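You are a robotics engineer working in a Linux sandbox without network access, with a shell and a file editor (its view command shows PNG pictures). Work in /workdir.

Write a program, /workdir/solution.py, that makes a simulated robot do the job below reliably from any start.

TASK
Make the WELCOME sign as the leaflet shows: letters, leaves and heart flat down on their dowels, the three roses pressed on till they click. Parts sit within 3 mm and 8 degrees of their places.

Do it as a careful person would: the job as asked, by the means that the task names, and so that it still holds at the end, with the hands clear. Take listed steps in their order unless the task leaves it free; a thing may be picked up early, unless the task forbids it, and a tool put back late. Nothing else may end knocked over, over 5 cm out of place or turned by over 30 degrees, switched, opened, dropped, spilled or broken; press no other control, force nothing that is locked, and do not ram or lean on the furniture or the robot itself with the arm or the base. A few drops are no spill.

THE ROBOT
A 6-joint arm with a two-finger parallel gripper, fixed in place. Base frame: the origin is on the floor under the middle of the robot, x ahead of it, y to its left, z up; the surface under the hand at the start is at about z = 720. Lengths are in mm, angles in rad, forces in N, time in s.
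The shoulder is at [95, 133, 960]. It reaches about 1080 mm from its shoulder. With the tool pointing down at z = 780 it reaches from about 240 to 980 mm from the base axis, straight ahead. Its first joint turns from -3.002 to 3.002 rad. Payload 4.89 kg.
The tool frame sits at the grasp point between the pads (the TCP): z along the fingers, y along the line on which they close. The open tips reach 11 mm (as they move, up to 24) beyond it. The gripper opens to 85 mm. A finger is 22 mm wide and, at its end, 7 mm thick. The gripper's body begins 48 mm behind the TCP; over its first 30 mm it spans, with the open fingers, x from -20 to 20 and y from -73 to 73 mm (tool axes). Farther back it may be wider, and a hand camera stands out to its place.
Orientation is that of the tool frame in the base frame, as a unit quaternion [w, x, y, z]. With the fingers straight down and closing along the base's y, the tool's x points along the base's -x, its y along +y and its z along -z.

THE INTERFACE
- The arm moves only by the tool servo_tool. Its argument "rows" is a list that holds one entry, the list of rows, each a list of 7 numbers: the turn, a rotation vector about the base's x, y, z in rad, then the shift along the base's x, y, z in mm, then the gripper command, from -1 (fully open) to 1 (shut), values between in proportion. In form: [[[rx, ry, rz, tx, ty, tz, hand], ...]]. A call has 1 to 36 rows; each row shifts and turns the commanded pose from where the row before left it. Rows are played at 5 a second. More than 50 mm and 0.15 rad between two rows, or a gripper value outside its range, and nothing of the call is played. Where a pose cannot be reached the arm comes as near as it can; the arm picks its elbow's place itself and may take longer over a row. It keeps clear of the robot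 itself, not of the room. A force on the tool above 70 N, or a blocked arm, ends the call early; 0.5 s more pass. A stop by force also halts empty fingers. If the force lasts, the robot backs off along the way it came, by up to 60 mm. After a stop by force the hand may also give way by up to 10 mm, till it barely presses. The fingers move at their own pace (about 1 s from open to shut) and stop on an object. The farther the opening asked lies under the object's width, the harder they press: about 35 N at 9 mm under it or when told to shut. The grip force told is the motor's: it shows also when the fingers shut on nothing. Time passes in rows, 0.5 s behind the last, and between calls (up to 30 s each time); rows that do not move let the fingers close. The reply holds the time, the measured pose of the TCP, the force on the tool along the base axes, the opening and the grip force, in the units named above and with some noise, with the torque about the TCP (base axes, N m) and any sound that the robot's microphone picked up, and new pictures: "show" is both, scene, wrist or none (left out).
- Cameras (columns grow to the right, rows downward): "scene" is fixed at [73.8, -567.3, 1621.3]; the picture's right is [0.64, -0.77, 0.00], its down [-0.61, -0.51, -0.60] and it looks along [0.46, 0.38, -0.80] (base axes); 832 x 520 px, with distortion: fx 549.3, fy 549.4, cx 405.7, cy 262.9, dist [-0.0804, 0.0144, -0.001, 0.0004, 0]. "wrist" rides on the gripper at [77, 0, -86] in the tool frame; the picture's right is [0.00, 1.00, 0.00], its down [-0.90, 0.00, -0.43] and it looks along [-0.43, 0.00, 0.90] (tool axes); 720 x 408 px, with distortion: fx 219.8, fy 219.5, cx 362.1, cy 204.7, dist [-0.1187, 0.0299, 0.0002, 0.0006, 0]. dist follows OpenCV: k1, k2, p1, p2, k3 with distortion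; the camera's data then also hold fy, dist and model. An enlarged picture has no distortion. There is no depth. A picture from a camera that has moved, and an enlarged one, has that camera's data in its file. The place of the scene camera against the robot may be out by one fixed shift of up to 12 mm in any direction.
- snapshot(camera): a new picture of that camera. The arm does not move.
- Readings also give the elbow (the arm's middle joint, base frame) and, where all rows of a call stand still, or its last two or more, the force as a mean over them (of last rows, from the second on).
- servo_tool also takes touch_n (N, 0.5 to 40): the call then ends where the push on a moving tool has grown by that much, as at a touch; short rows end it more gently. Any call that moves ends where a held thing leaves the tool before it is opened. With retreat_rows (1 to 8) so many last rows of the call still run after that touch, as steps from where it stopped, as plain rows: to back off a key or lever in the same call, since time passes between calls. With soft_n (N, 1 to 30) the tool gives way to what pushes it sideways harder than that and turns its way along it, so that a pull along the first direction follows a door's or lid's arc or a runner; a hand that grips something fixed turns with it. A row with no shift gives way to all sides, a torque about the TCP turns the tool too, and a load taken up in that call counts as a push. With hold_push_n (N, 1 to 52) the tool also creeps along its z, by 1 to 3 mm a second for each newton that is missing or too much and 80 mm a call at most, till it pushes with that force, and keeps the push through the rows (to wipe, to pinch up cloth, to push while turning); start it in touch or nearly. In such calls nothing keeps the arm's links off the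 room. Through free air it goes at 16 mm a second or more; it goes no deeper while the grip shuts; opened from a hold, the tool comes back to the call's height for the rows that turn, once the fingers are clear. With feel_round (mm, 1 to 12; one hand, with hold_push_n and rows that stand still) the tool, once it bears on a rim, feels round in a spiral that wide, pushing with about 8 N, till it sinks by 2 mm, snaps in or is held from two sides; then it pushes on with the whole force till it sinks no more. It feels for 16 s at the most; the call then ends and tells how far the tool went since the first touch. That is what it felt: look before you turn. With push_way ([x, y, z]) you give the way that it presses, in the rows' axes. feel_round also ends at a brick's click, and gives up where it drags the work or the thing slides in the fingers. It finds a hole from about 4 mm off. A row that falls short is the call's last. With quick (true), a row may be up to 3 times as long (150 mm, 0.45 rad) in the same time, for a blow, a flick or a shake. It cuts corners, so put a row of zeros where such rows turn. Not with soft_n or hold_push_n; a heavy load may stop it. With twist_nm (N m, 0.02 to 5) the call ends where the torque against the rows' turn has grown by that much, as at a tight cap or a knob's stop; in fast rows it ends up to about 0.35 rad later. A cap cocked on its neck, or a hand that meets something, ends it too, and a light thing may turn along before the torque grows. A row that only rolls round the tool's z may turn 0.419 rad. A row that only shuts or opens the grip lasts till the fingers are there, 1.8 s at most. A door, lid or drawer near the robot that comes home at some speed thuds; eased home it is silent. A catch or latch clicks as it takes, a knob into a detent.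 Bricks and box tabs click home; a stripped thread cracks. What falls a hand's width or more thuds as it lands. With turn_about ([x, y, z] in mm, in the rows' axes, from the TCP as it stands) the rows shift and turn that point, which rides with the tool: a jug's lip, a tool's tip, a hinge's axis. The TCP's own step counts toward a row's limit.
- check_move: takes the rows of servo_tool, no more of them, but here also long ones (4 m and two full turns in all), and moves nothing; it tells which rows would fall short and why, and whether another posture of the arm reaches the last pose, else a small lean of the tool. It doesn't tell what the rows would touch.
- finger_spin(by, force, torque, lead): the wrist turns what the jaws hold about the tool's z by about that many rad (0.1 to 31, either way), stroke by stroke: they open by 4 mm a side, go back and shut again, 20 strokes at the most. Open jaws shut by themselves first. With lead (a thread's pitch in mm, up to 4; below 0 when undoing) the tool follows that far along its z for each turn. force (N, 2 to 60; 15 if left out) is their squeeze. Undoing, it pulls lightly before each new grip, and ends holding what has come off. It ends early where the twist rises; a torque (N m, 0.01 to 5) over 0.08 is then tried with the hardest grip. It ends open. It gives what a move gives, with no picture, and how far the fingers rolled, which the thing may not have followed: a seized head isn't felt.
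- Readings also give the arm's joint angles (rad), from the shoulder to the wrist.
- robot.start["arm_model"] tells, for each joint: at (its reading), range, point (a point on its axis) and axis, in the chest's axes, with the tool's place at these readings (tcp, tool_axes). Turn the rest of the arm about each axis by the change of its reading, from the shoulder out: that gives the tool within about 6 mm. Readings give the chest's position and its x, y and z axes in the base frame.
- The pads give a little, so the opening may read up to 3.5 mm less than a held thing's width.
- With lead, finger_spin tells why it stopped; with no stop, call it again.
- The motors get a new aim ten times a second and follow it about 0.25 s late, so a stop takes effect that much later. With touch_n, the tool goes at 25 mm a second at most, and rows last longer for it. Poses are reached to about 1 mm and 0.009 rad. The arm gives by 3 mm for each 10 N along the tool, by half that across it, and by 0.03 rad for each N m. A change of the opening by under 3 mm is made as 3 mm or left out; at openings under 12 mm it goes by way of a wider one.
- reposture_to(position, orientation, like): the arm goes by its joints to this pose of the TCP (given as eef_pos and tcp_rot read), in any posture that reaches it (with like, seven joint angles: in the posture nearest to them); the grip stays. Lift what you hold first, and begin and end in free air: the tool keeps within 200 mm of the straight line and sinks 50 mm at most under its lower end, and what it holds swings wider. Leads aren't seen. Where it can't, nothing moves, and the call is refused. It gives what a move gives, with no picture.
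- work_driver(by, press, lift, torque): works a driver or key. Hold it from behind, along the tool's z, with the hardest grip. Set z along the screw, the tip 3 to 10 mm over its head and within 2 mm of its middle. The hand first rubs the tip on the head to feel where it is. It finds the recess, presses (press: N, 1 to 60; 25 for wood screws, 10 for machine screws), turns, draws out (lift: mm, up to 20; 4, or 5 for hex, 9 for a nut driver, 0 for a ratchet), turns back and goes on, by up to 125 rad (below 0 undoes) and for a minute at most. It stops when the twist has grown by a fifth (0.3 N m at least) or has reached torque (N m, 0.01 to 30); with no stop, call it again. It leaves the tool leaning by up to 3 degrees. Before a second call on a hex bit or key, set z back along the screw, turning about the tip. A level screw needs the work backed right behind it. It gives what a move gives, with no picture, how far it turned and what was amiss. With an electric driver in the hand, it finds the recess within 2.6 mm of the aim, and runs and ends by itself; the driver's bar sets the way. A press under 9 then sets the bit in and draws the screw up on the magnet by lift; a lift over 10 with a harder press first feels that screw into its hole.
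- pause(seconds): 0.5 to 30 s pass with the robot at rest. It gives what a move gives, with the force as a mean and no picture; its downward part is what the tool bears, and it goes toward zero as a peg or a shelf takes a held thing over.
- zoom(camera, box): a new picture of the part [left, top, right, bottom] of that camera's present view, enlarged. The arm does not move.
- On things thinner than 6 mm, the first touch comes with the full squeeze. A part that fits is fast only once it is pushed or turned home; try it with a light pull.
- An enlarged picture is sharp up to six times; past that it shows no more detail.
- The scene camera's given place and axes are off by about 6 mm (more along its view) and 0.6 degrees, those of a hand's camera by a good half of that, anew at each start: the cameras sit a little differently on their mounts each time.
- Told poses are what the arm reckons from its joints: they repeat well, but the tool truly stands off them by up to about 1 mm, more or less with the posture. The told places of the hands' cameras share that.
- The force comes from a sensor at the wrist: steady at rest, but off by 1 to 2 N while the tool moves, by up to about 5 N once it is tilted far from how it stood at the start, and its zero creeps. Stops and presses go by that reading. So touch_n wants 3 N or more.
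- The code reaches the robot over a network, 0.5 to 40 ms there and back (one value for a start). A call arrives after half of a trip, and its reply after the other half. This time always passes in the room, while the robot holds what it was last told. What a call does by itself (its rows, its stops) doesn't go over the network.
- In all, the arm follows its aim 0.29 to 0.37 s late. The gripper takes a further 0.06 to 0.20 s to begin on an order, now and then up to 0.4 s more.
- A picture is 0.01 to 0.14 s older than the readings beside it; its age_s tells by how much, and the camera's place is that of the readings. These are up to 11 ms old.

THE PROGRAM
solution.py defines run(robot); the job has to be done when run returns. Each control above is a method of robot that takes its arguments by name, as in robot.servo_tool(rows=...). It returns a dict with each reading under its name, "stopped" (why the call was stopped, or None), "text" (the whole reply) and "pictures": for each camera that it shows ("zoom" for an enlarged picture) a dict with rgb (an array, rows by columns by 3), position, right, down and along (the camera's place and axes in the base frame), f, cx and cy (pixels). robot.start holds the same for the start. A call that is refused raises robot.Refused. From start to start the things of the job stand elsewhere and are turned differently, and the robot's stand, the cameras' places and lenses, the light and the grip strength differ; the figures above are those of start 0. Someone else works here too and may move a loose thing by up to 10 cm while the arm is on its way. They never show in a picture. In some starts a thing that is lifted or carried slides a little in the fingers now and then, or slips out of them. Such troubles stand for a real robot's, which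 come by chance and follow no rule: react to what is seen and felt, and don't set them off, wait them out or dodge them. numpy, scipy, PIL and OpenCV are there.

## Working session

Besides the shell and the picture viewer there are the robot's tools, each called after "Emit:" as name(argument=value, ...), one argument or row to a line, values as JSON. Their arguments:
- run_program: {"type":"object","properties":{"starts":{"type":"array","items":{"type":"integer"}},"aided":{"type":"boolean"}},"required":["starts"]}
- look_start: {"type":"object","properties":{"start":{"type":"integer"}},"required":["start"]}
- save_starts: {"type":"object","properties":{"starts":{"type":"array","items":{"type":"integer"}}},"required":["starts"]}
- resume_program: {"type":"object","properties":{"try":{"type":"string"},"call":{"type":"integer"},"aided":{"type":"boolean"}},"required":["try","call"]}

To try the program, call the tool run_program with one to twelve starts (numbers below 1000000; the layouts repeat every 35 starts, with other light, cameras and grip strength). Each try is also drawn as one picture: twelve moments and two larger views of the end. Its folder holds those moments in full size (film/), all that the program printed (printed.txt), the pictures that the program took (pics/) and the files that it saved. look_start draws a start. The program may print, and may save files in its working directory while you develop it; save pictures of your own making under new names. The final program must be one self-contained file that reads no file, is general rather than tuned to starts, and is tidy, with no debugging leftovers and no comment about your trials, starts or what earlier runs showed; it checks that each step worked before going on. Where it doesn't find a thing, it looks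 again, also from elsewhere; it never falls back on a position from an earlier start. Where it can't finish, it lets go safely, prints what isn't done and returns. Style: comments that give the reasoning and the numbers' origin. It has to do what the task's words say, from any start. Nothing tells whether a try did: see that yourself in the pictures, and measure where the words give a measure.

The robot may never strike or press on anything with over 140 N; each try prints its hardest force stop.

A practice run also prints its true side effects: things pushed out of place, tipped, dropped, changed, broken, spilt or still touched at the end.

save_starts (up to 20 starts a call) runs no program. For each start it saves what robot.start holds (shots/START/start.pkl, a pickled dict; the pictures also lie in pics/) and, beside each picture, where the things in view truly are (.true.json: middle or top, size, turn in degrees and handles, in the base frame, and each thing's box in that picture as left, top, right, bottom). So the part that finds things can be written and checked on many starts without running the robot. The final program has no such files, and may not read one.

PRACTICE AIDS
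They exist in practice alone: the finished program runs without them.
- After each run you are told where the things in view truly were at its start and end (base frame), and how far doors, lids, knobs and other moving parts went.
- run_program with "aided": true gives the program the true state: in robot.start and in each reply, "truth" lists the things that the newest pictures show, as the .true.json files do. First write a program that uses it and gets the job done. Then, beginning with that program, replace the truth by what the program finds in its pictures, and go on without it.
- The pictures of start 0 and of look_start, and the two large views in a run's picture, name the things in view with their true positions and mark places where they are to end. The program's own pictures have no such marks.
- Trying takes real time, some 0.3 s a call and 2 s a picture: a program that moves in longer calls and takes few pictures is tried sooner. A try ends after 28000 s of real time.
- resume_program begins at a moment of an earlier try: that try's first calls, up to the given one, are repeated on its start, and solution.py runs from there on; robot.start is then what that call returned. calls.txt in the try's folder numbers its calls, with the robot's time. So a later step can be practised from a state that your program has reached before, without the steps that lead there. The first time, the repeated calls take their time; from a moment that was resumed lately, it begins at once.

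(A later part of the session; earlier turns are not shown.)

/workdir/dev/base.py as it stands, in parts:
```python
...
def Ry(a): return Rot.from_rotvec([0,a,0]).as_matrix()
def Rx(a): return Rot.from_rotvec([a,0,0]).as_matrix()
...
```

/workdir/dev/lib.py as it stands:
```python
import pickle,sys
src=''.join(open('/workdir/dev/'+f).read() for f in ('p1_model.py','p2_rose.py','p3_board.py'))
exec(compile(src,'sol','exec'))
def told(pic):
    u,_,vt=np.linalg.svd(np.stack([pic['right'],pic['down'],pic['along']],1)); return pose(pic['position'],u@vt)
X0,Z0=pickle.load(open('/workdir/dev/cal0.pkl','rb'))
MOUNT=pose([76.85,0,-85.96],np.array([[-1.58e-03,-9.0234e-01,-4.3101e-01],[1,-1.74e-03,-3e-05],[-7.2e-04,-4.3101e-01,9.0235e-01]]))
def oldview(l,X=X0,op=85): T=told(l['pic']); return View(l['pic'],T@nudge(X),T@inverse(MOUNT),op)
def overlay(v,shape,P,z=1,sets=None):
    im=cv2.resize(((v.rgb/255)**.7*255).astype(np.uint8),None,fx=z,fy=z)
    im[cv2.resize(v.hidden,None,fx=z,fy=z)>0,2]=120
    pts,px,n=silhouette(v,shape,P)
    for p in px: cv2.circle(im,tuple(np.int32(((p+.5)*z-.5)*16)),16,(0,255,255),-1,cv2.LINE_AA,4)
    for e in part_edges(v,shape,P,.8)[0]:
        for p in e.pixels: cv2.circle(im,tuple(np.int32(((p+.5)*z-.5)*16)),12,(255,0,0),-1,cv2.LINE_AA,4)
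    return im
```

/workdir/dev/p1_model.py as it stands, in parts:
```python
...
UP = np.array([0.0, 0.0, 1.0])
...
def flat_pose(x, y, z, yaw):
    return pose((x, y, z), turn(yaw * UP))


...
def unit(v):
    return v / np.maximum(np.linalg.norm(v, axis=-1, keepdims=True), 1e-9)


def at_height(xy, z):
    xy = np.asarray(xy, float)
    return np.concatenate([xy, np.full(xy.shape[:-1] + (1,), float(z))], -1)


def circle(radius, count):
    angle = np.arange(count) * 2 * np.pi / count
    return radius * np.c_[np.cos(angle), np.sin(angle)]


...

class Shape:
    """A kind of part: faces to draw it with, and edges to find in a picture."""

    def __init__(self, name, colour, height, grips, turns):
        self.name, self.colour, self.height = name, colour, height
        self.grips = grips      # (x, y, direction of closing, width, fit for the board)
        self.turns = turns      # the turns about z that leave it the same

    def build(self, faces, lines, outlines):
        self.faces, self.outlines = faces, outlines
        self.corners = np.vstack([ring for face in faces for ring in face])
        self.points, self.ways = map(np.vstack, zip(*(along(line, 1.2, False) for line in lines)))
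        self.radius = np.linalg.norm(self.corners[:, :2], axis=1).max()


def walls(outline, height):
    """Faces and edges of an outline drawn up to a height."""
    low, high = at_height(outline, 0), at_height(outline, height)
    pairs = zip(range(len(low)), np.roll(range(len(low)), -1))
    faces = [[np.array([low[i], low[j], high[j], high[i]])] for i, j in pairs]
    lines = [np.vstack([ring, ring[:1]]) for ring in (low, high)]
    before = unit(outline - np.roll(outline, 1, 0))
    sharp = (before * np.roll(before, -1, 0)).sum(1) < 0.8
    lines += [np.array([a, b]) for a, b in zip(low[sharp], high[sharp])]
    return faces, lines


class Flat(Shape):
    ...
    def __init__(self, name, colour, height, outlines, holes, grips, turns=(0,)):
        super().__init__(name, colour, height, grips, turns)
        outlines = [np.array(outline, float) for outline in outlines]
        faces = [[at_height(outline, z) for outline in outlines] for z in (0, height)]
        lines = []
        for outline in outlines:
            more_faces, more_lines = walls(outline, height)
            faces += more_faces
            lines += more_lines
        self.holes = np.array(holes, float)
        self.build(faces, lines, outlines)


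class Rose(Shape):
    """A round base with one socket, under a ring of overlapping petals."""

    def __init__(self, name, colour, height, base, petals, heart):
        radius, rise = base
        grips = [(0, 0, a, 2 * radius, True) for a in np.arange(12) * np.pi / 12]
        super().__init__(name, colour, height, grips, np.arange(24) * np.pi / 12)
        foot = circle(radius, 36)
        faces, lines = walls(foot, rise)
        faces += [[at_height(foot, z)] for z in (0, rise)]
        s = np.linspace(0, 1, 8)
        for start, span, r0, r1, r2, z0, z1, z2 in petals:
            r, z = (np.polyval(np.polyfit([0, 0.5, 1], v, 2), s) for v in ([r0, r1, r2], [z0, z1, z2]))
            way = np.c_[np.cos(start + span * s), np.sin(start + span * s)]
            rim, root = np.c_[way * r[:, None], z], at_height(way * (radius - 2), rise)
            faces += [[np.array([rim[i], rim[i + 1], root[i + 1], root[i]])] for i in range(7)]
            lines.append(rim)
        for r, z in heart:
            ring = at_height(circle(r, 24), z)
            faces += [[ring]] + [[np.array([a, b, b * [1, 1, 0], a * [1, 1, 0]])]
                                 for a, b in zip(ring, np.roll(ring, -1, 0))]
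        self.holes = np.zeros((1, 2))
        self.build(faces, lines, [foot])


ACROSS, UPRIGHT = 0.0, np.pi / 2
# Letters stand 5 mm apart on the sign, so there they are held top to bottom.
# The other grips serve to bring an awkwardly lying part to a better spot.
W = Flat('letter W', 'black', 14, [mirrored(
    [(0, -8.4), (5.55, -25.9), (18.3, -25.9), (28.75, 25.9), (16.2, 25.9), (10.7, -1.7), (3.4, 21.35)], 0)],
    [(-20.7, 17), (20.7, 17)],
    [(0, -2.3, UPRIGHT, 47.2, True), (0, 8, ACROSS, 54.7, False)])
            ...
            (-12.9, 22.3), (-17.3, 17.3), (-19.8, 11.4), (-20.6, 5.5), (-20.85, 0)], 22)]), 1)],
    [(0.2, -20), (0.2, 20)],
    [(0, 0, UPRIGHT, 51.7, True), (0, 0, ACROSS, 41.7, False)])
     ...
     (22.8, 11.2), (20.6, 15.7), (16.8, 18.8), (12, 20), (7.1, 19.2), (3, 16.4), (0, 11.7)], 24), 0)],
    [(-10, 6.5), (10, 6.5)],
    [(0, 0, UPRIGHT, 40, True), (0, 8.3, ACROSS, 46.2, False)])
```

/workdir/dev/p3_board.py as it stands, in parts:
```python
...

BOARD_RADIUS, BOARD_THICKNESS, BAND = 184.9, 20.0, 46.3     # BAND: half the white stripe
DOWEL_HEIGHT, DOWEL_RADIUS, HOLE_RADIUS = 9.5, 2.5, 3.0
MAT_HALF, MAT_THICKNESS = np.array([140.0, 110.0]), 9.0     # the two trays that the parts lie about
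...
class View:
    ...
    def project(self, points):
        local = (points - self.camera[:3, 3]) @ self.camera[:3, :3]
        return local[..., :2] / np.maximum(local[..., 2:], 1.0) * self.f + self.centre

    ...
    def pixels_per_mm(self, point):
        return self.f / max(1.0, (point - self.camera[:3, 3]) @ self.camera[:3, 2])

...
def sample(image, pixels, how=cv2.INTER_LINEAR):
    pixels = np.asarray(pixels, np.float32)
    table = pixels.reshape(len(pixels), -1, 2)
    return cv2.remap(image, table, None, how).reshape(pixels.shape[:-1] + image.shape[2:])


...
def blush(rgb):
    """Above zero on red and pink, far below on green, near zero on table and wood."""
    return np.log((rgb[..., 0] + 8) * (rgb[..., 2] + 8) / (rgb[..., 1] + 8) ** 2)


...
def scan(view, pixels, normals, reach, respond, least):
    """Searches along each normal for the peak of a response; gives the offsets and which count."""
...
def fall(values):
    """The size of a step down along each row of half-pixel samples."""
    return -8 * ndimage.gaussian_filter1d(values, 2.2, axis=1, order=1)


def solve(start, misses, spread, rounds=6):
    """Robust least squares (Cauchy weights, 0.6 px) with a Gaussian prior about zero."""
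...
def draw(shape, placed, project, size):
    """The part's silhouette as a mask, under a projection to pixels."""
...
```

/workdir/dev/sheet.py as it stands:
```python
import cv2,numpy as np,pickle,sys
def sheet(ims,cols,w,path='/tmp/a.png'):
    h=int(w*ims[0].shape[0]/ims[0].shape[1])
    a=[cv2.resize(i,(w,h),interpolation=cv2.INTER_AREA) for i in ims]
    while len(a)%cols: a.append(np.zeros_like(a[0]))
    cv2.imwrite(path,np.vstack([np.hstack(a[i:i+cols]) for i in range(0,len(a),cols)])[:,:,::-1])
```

View /tmp/a.png

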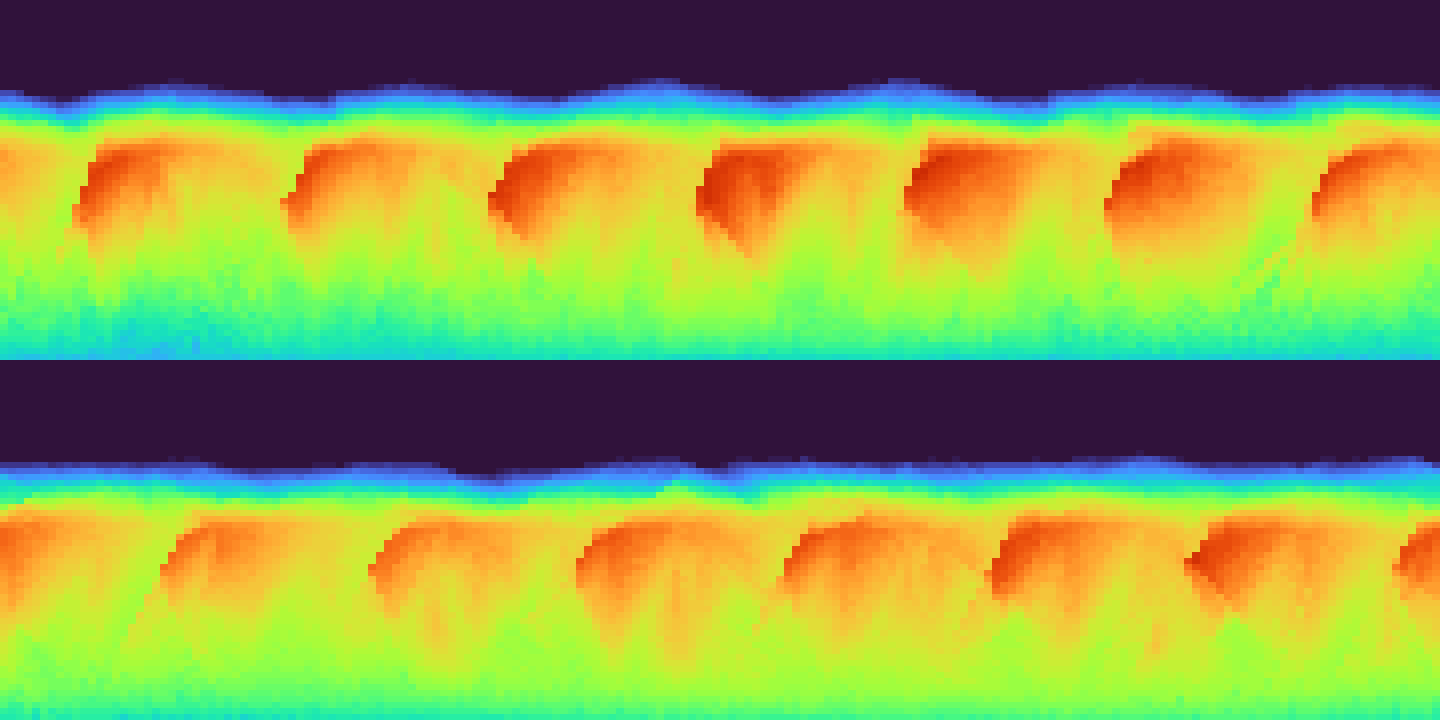

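```bash
cd /workdir/dev; python3 - <<'EOF'
s=open('p1_model.py').read()
a=s.index("class Rose(Shape)"); b=s.index("ACROSS, UPRIGHT")
s=s[:a]+'''class Rose(Shape):
    """A round base with one socket, under seven like petals and a domed middle."""

    def __init__(self, name, colour, height, base, span, rim, dome):
        radius, rise = base
        grips = [(0, 0, a, 2 * radius, True) for a in np.arange(12) * np.pi / 12]
        super().__init__(name, colour, height, grips, np.arange(7) * 2 * np.pi / 7)
        foot = circle(radius, 36)
        faces, lines = walls(foot, rise)
        faces += [[at_height(foot, z)] for z in (BEVEL[0], rise)]
        r, z = CubicSpline(np.linspace(0, 1, len(rim)), rim)(np.linspace(0, 1, 7)).T
        for start in self.turns:
            angle = start + span * np.linspace(0, 1, 7)
            way = np.c_[np.cos(angle), np.sin(angle)]
            edge, root = np.c_[way * r[:, None], z], at_height(way * (radius - 2), rise)
            faces += [[np.array([edge[i], edge[i + 1], root[i + 1], root[i]])] for i in range(6)]
            faces.append([np.vstack([edge, [0, 0, z.mean()]])])
            lines += [edge, np.array([edge[0], root[0]])]
        self.outer = np.vstack(lines[-14::2])
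        for r, z in dome:
            ring = at_height(circle(r, 18), z)
            faces += [[ring]] + [[np.array([a, b, b - 8 * UP, a - 8 * UP])] for a, b in zip(ring, np.roll(ring, -1, 0))]
        self.holes = np.zeros((1, 2))
        self.build(faces, lines, [foot])


'''+s[b:]
s=s.replace("        self.outer = np.vstack(lines[-14::2])\n","")
s=s.replace("low, high = at_height(outline, 0), at_height(outline, height)","low, high = at_height(outline, BEVEL[0]), at_height(outline, height - BEVEL[1])")
s=s.replace("for z in (0, height)]\n        lines = []","for z in (BEVEL[0], height - BEVEL[1])]\n        lines = []")
s=s.replace("class Shape:","BEVEL = (0.6, 0.3)          # the walls begin and end this far from the two faces\n\n\nclass Shape:")
s=s.replace("[(-20.7, 17), (20.7, 17)]","[(-20.7, 16.9), (20.7, 16.9)]").replace("[(0.2, -20), (0.2, 20)]","[(0.1, -20), (0.1, 20)]").replace("[(-10, 6.5), (10, 6.5)]","[(-10, 6.4), (10, 6.4)]")
s=s.replace("[(0, -8.4), (5.55, -25.9), (18.3, -25.9), (28.75, 25.9), (16.2, 25.9), (10.7, -1.7), (3.4, 21.35)]","[(0, -8.2), (5.6, -25.8), (18.25, -25.8), (28.6, 25.8), (16.3, 25.8), (10.7, -1.9), (3.3, 21.3)]")
open('p1_model.py','w').write(s)
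s=open('p3_board.py').read()
s=s.replace("184.9, 20.0, 46.3","184.9, 21.0, 46.3").replace("9.5, 2.5, 3.0","9.0, 2.5, 2.86")
open('p3_board.py','w').write(s)
EOF
cat > p2_rose.py <<'EOF'
LARGE_ROSE = Rose('large rose', 'red', 27, (19.5, 10), 1.1, [(24, 13), (23, 17), (22, 17), (21, 13)], [(17, 21), (11, 25)])
SMALL_ROSE = Rose('small rose', 'pink', 23, (15.8, 10), 1.1, [(19.4, 12.5), (18.6, 16), (17.8, 16), (17, 12.5)], [(14, 19), (8, 23)])
EOF
cat > t4.py <<'EOF'
from lib import *
from sheet import sheet
from scipy.optimize import least_squares
Lg=pickle.load(open('../runs/005_start0/log.pkl','rb'))
ims=[]
for name,c,v0,yaw in (('large',(604.5,-389,728.5),[19.5,10,1.1,24,13,23,17,22,17,21,13,17,21,11,25],18),('small',(432.5,-517,719.5),[15.8,10,1.1,19.4,12.5,18.6,16,17.8,16,17,12.5,14,19,8,23],40)):
    vs=[oldview(l) for l in Lg if l['name']==name]; cs=[]
    col='red' if name=='large' else 'pink'
    for v in vs:
        b=blush(v.rgb); m=(b>(0.45 if name=='large' else 0.17)).astype(np.uint8); n,lab=cv2.connectedComponents(m); u=v.project(np.array(c)+12*UP); m=ndimage.binary_fill_holes(lab==lab[int(u[1]),int(u[0])]).astype(np.uint8)
        k=max(cv2.findContours(m,cv2.RETR_EXTERNAL,cv2.CHAIN_APPROX_NONE)[0],key=len)[:,0].astype(float); k=ndimage.gaussian_filter1d(k,2,axis=0,mode='wrap'); t=unit(np.roll(k,-1,0)-np.roll(k,1,0)); nn=np.c_[t[:,1],-t[:,0]]; k,nn=k[::5],nn[::5]
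        off,g=scan(v,k,nn,2.5,lambda rgb:np.linalg.norm(fall(rgb),axis=2),5); cs.append((k+off[:,None]*nn)[g])
    def mk(x): return Rose('r',col,27,x[0:2],x[2],x[3:11].reshape(4,2),x[11:15].reshape(2,2))
    def resid(x,jit):
        s=mk(x); P=flat_pose(x[15],x[16],c[2],x[17]); out=[]
        for v,k,j in zip(vs,cs,jit):
            k=k+j; o=k.min(0)-25; m=draw(s,P,lambda p:(v.project(p)-o)*2,np.int32((k.max(0)+25-o)*2))
            d=cv2.distanceTransform(1-m,cv2.DIST_L2,3)-cv2.distanceTransform(m,cv2.DIST_L2,3)
            out.append((sample(d,(k-o)*2)+.5)/2/v.pixels_per_mm(P[:3,3]))
        return out
    x=np.r_[v0,c[:2],np.radians(yaw)]; st=np.r_[.2,.5,.03,np.full(12,.3),.2,.2,.02]; jit=np.zeros((len(vs),2))
    for it in range(7):
        R=resid(x,jit); r=np.concatenate(R); J=np.stack([(np.concatenate(resid(x+d,jit))-np.concatenate(resid(x-d,jit)))/2 for d in np.diag(st)],1)
        w=1/(1+(r/.25)**2); x=x-st*np.linalg.solve(J.T@(J*w[:,None])+np.eye(18)*.05,J.T@(w*r))
        if it>1:
            R=resid(x,jit); Rx=resid(x,jit+[1,0]); Ry=resid(x,jit+[0,1])
            for i in range(len(vs)):
                Jv=np.c_[Rx[i]-R[i],Ry[i]-R[i]]; w=1/(1+(R[i]/.25)**2); jit[i]-=np.linalg.solve(Jv.T@(Jv*w[:,None]),Jv.T@(w*R[i]))
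    print(name,np.median(abs(r)).round(3),x.round(2).tolist())
    for i in(0,3,8,15): ims.append(overlay(vs[i],mk(x),flat_pose(x[15],x[16],c[2],x[17]))[:,130:590])
sheet(ims,4,400)
EOF
time python3 t4.py
```

```text
large 0.113 [19.54, 8.41, 1.22, 24.67, 15.13, 23.49, 18.28, 22.42, 17.81, 21.51, 15.62, 17.66, 22.91, 11.13, 25.28, 604.4, -389.1, 0.3]
small 0.118 [15.74, 7.94, 1.21, 19.51, 14.27, 18.61, 16.98, 17.78, 16.62, 17.36, 14.69, 14.9, 19.88, 8.04, 23.11, 432.46, -517.14, 0.68]
real	0m42.956s
user	0m41.407s
sys	0m0.774s
```

View /tmp/a.png

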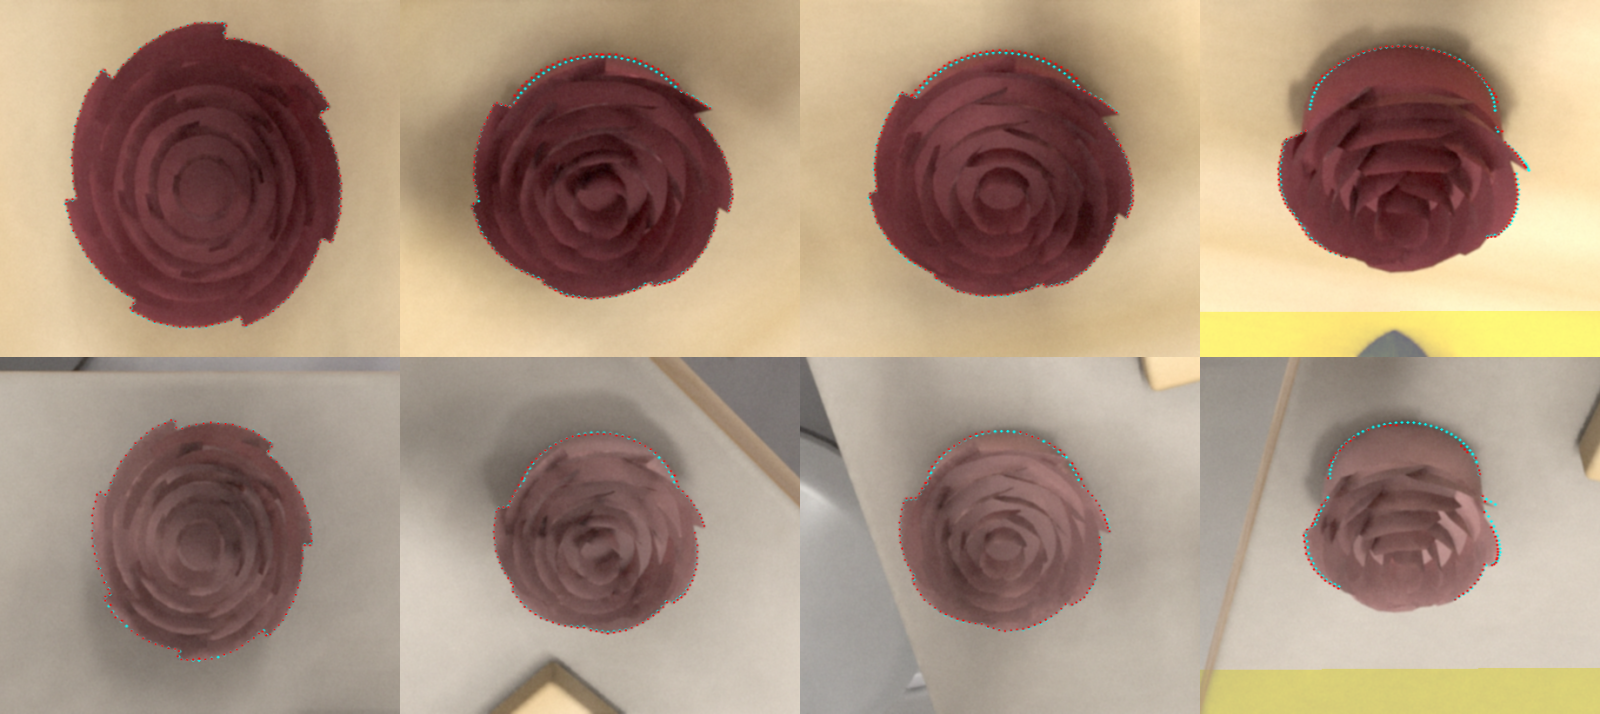

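```bash
cd /workdir/dev; python3 - <<'EOF'
s=open('p1_model.py').read()
s=s.replace("""        radius, rise = base
""","""        radius, low, rise = base
""").replace("""        faces, lines = walls(foot, rise)
        faces += [[at_height(foot, z)] for z in (BEVEL[0], rise)]""","""        faces, lines = walls(foot, low, rise)
        faces += [[at_height(foot, z)] for z in (low, rise)]""")
s=s.replace('''def walls(outline, height):
    """Faces and edges of an outline drawn up to a height."""
    low, high = at_height(outline, BEVEL[0]), at_height(outline, height - BEVEL[1])''','''def walls(outline, foot, top):
    """Faces and edges of an outline drawn up between two heights."""
    low, high = at_height(outline, foot), at_height(outline, top)''')
s=s.replace("walls(outline, height)\n","walls(outline, BEVEL[0], height - BEVEL[1])\n")
open('p1_model.py','w').write(s)
s=open('t4.py').read()
s=s.replace("[19.5,10,1.1,24,13,23,17,22,17,21,13,17,21,11,25],18","[20.3,9,1.22,24.67,15.13,23.49,18.28,22.42,17.81,21.51,15.62,17.66,22.91,11.13,25.28],17").replace("[15.8,10,1.1,19.4,12.5,18.6,16,17.8,16,17,12.5,14,19,8,23],40","[16.3,8.5,1.21,19.51,14.27,18.61,16.98,17.78,16.62,17.36,14.69,14.9,19.88,8.04,23.11],39")
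s=s.replace("x[0:2],x[2]","(x[0],x[18],x[1]),x[2]").replace("np.radians(yaw)]","np.radians(yaw),1.5]").replace(".2,.2,.02]",".2,.2,.02,.3]").replace("np.eye(18)","np.eye(19)")
open('t4.py','w').write(s)
EOF
sed -i 's/(19.5, 10)/(19.5, 1, 10)/; s/(15.8, 10)/(15.8, 1, 10)/' p2_rose.py; python3 t4.py
```

```text
large 0.094 [20.26, 9.34, 1.21, 24.62, 15.29, 23.49, 18.39, 22.42, 18.04, 21.56, 17.43, 17.61, 23.05, 11.13, 25.28, 604.42, -389.09, 0.3, 1.59]
small 0.093 [16.14, 9.02, 1.21, 19.49, 14.4, 18.6, 17.12, 17.76, 16.8, 17.23, 16.24, 14.83, 20.2, 8.04, 23.11, 432.46, -517.16, 0.68, 1.79]
```

```bash
cd /workdir; ls -la . dev runs; cat dev/p1_model.py
```

```text
.:
total 36
drwxr-xr-x  7 agent agent 4096 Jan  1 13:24 .
drwxr-xr-x 22 root  root  4096 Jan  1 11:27 ..
drwxr-xr-x  2 agent agent 4096 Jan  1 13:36 dev
drwxr-xr-x  2 agent agent 4096 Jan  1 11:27 pics
drwxr-xr-x  6 agent agent 4096 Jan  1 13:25 runs
drwxr-xr-x 22 agent agent 4096 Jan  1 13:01 shots
-rw-r--r--  1 agent agent 3158 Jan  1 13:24 solution.py
drwxr-xr-x  3 agent agent 4096 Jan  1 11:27 start0

dev:
total 4360
drwxr-xr-x 2 agent agent    4096 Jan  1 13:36 .
drwxr-xr-x 7 agent agent    4096 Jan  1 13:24 ..
-rw-r--r-- 1 agent agent     172 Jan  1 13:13 B0.pkl
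-rw-r--r-- 1 agent agent    2433 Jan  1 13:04 base.py
-rw-r--r-- 1 agent agent     228 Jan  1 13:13 cal0.pkl
-rw-r--r-- 1 agent agent     663 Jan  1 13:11 geo.py
-rw-r--r-- 1 agent agent   88550 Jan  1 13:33 large_hull.pkl
-rw-r--r-- 1 agent agent    1016 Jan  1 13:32 lib.py
-rw-r--r-- 1 agent agent 4128425 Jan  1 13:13 mosaic.png
-rw-r--r-- 1 agent agent    9837 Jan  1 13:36 p1_model.py
-rw-r--r-- 1 agent agent     264 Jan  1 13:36 p2_rose.py
-rw-r--r-- 1 agent agent   14145 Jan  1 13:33 p3_board.py
-rw-r--r-- 1 agent agent     341 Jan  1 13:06 sheet.py
-rw-r--r-- 1 agent agent   88550 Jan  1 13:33 small_hull.pkl
-rw-r--r-- 1 agent agent    1294 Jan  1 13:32 t1.py
-rw-r--r-- 1 agent agent    2320 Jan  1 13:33 t2.py
-rw-r--r-- 1 agent agent    1316 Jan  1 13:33 t3.py
-rw-r--r-- 1 agent agent    2443 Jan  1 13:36 t4.py
-rw-r--r-- 1 agent agent    2673 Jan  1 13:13 trace.py
-rw-r--r-- 1 agent agent    4310 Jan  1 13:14 trace2.py
-rw-r--r-- 1 agent agent    2296 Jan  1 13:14 trace3.py
-rw-r--r-- 1 agent agent   54514 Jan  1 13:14 traced.pkl

runs:
total 24
drwxr-xr-x 6 agent agent 4096 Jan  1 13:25 .
drwxr-xr-x 7 agent agent 4096 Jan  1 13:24 ..
drwxr-xr-x 4 agent agent 4096 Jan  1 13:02 002_start0
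drwxr-xr-x 4 agent agent 4096 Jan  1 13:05 003_start0
drwxr-xr-x 4 agent agent 4096 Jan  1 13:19 004_start0
drwxr-xr-x 4 agent agent 4096 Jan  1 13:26 005_start0
"""Make the WELCOME sign: letters, leaves and heart onto their dowels, then the roses.

The hand camera is first calibrated on the board.  Each part is then found by
fitting its measured shape to enlarged pictures, gripped, measured once more in
the fingers, lowered onto its dowels and pressed home, and checked by touch and
by sight.  Lengths are in mm, angles in rad, forces in N; poses are 4 x 4.
"""
import itertools

import cv2
import numpy as np
from scipy import ndimage
from scipy.interpolate import CubicSpline
from scipy.spatial.transform import Rotation

UP = np.array([0.0, 0.0, 1.0])


# ----------------------------------------------------------------- geometry

def turn(vector):
    return cv2.Rodrigues(np.array(vector, float))[0]


def turn_vector(rotation):
    return Rotation.from_matrix(rotation).as_rotvec()


def pose(position=(0, 0, 0), rotation=None):
    out = np.eye(4)
    out[:3, 3] = position
    if rotation is not None:
        out[:3, :3] = rotation
    return out


def flat_pose(x, y, z, yaw):
    return pose((x, y, z), turn(yaw * UP))


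def nudge(six):
    """The pose for three shifts and a rotation vector."""
    return pose(six[:3], turn(six[3:6]))


def inverse(p):
    return pose(-p[:3, :3].T @ p[:3, 3], p[:3, :3].T)


def apply(p, points):
    return np.asarray(points, float) @ p[:3, :3].T + p[:3, 3]


def moved(p, shift):
    return pose(p[:3, 3] + shift, p[:3, :3])


def yaw_of(p):
    return np.arctan2(p[1, 0] - p[0, 1], p[0, 0] + p[1, 1])


def tilt_of(p):
    return np.arccos(np.clip(p[2, 2], -1, 1))


def apart(a, b):
    """The level distance between two poses."""
    return np.linalg.norm(a[:2, 3] - b[:2, 3])


def unit(v):
    return v / np.maximum(np.linalg.norm(v, axis=-1, keepdims=True), 1e-9)


def at_height(xy, z):
    xy = np.asarray(xy, float)
    return np.concatenate([xy, np.full(xy.shape[:-1] + (1,), float(z))], -1)


def circle(radius, count):
    angle = np.arange(count) * 2 * np.pi / count
    return radius * np.c_[np.cos(angle), np.sin(angle)]


def grid(*axes):
    return np.stack(np.meshgrid(*axes, indexing='ij'), -1).reshape(-1, len(axes))


def along(line, spacing, closed=True):
    """Evenly spread points on a polyline, and its direction at each."""
    line = np.asarray(line, float)
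    if closed:
        line = np.vstack([line, line[:1]])
    steps = np.diff(line, axis=0)
    lengths = np.linalg.norm(steps, axis=1)
    ends = np.cumsum(lengths)
    count = max(1, int(ends[-1] / spacing))
    s = (np.arange(count) + 0.5) * ends[-1] / count
    k = np.searchsorted(ends, s)
    return line[k + 1] - steps[k] * ((ends[k] - s) / lengths[k])[:, None], unit(steps[k])


def spline(points, count):
    points = np.array(points, float)
    s = np.r_[0, np.cumsum(np.linalg.norm(np.diff(points, axis=0), axis=1))]
    return CubicSpline(s, points)(np.linspace(0, s[-1], count))


def mirrored(half, axis):
    """A closed outline from one half and its image in coordinate `axis`."""
    half = np.array(half, float)
    other = half[abs(half[:, axis]) > 1e-6][::-1].copy()
    other[:, axis] *= -1
    return np.vstack([half, other])


def oval(radii):
    """An outline with two mirror lines, from its radii at 0, 15, ... 90 degrees."""
    quarter = CubicSpline(np.radians(np.arange(0, 91, 15)), radii, bc_type='clamped')
    ring = circle(1, 48)
    return ring * quarter(np.arctan2(abs(ring[:, 1]), abs(ring[:, 0])))[:, None]


# ------------------------------------------------------------------ the kit
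# All sizes are measured in calibrated close pictures of the parts and of the
# outlines etched on the board.  A part's frame lies in the middle of its
# underside, x to the reader's right, y towards the top of the sign, z up.

BEVEL = (0.6, 0.3)          # the walls begin and end this far from the two faces


class Shape:
    """A kind of part: faces to draw it with, and edges to find in a picture."""

    def __init__(self, name, colour, height, grips, turns):
        self.name, self.colour, self.height = name, colour, height
        self.grips = grips      # (x, y, direction of closing, width, fit for the board)
        self.turns = turns      # the turns about z that leave it the same

    def build(self, faces, lines, outlines):
        self.faces, self.outlines = faces, outlines
        self.corners = np.vstack([ring for face in faces for ring in face])
        self.points, self.ways = map(np.vstack, zip(*(along(line, 1.2, False) for line in lines)))
        self.radius = np.linalg.norm(self.corners[:, :2], axis=1).max()


def walls(outline, foot, top):
    """Faces and edges of an outline drawn up between two heights."""
    low, high = at_height(outline, foot), at_height(outline, top)
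    pairs = zip(range(len(low)), np.roll(range(len(low)), -1))
    faces = [[np.array([low[i], low[j], high[j], high[i]])] for i, j in pairs]
    lines = [np.vstack([ring, ring[:1]]) for ring in (low, high)]
    before = unit(outline - np.roll(outline, 1, 0))
    sharp = (before * np.roll(before, -1, 0)).sum(1) < 0.8
    lines += [np.array([a, b]) for a, b in zip(low[sharp], high[sharp])]
    return faces, lines


class Flat(Shape):
    """A wooden part with two holes."""

    def __init__(self, name, colour, height, outlines, holes, grips, turns=(0,)):
        super().__init__(name, colour, height, grips, turns)
        outlines = [np.array(outline, float) for outline in outlines]
        faces = [[at_height(outline, z) for outline in outlines] for z in (BEVEL[0], height - BEVEL[1])]
        lines = []
        for outline in outlines:
            more_faces, more_lines = walls(outline, BEVEL[0], height - BEVEL[1])
            faces += more_faces
            lines += more_lines
        self.holes = np.array(holes, float)
        self.build(faces, lines, outlines)


class Rose(Shape):
    """A round base with one socket, under seven like petals and a domed middle."""

    def __init__(self, name, colour, height, base, span, rim, dome):
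        radius, low, rise = base
        grips = [(0, 0, a, 2 * radius, True) for a in np.arange(12) * np.pi / 12]
        super().__init__(name, colour, height, grips, np.arange(7) * 2 * np.pi / 7)
        foot = circle(radius, 36)
        faces, lines = walls(foot, low, rise)
        faces += [[at_height(foot, z)] for z in (low, rise)]
        r, z = CubicSpline(np.linspace(0, 1, len(rim)), rim)(np.linspace(0, 1, 7)).T
        for start in self.turns:
            angle = start + span * np.linspace(0, 1, 7)
            way = np.c_[np.cos(angle), np.sin(angle)]
            edge, root = np.c_[way * r[:, None], z], at_height(way * (radius - 2), rise)
            faces += [[np.array([edge[i], edge[i + 1], root[i + 1], root[i]])] for i in range(6)]
            faces.append([np.vstack([edge, [0, 0, z.mean()]])])
            lines += [edge, np.array([edge[0], root[0]])]
        for r, z in dome:
            ring = at_height(circle(r, 18), z)
            faces += [[ring]] + [[np.array([a, b, b - 8 * UP, a - 8 * UP])] for a, b in zip(ring, np.roll(ring, -1, 0))]
        self.holes = np.zeros((1, 2))
        self.build(faces, lines, [foot])


ACROSS, UPRIGHT = 0.0, np.pi / 2
# Letters stand 5 mm apart on the sign, so there they are held top to bottom.
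# The other grips serve to bring an awkwardly lying part to a better spot.
W = Flat('letter W', 'black', 14, [mirrored(
    [(0, -8.2), (5.6, -25.8), (18.25, -25.8), (28.6, 25.8), (16.3, 25.8), (10.7, -1.9), (3.3, 21.3)], 0)],
    [(-20.7, 16.9), (20.7, 16.9)],
    [(0, -2.3, UPRIGHT, 47.2, True), (0, 8, ACROSS, 54.7, False)])
E = Flat('letter E', 'black', 14, [mirrored(
    [(13.6, 4.9), (-5.4, 4.9), (-5.4, 14.55), (17.7, 14.55), (17.7, 25.9), (-17.7, 25.9)], 1)],
    [(-11.4, -18), (-11.4, 18)],
    [(x, 0, UPRIGHT, 51.8, True) for x in (-3, -8, 4)] + [(0, y, ACROSS, 35.4, False) for y in (-10, 10)])
L = Flat('letter L', 'black', 14,
         [[(-16.7, 25.9), (-16.7, -25.9), (16.7, -25.9), (16.7, -14.5), (-4.6, -14.5), (-4.6, 25.9)]],
         [(-10.6, -18), (-10.6, 18)],
         [(-8, 0, UPRIGHT, 51.8, True), (-10.65, 5, ACROSS, 12.1, False), (0, -18, ACROSS, 33.4, False)])
C = Flat('letter C', 'black', 14, [mirrored(np.vstack([
    spline([(-8.75, 0), (-8.35, 4.8), (-7.75, 7.75), (-6.3, 11), (-3.6, 13.4), (0, 14.1), (3.6, 13.5),
            (6.5, 11.2), (8.15, 8.1)], 11),
    spline([(20.85, 8.15), (20, 11.6), (17.6, 17.6), (13, 22.4), (6.8, 25.3), (0, 25.85), (-6.7, 25.2),
            (-12.9, 22.3), (-17.3, 17.3), (-19.8, 11.4), (-20.6, 5.5), (-20.85, 0)], 22)]), 1)],
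    [(0.1, -20), (0.1, 20)],
    [(0, 0, UPRIGHT, 51.7, True), (0, 0, ACROSS, 41.7, False)])
O = Flat('letter O', 'black', 14,
         [oval([23.05, 23.5, 24.8, 25.95, 26.45, 26.25, 25.8]), oval([10.8, 11.1, 11.9, 12.95, 13.8, 14.2, 14.1])],
         [(0, -20), (0, 20)],
         [(0, 0, UPRIGHT, 51.6, True), (0, 0, ACROSS, 46.1, False)], (0, np.pi))
M = Flat('letter M', 'black', 14, [mirrored(
    [(1.9, -15.1), (12.85, 3.7), (12.85, -25.9), (25.1, -25.9), (25.1, 25.9), (13.5, 25.9), (0, 2.5)], 0)],
    [(-19.05, -16), (19.05, -16)],
    [(x, 0, UPRIGHT, 51.8, True) for x in (16, -16)] + [(0, y, ACROSS, 50.2, False) for y in (0, -12, 12)])
LEAF = Flat('leaf', 'green', 12, [mirrored(    # two arcs of radius 33.3
    [(x, np.sqrt(33.29 ** 2 - x * x) - 20.79 if abs(x) < 26 else 0) for x in np.linspace(26, -26, 21)], 1)],
    [(-10, 0), (10, 0)],
    [(x, 0, UPRIGHT, 25, True) for x in (0, -6, 6)] + [(0, 0, ACROSS, 52, False)], (0, np.pi))
HEART = Flat('heart', 'red', 12, [mirrored(spline(
    [(0, -20.3), (3.2, -15.8), (6.7, -12.3), (10.5, -9), (14.1, -5.6), (17.7, -2.1), (20.9, 1.7), (22.7, 6.3),
     (22.8, 11.2), (20.6, 15.7), (16.8, 18.8), (12, 20), (7.1, 19.2), (3, 16.4), (0, 11.7)], 24), 0)],
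    [(-10, 6.4), (10, 6.4)],
    [(0, 0, UPRIGHT, 40, True), (0, 8.3, ACROSS, 46.2, False)])
```

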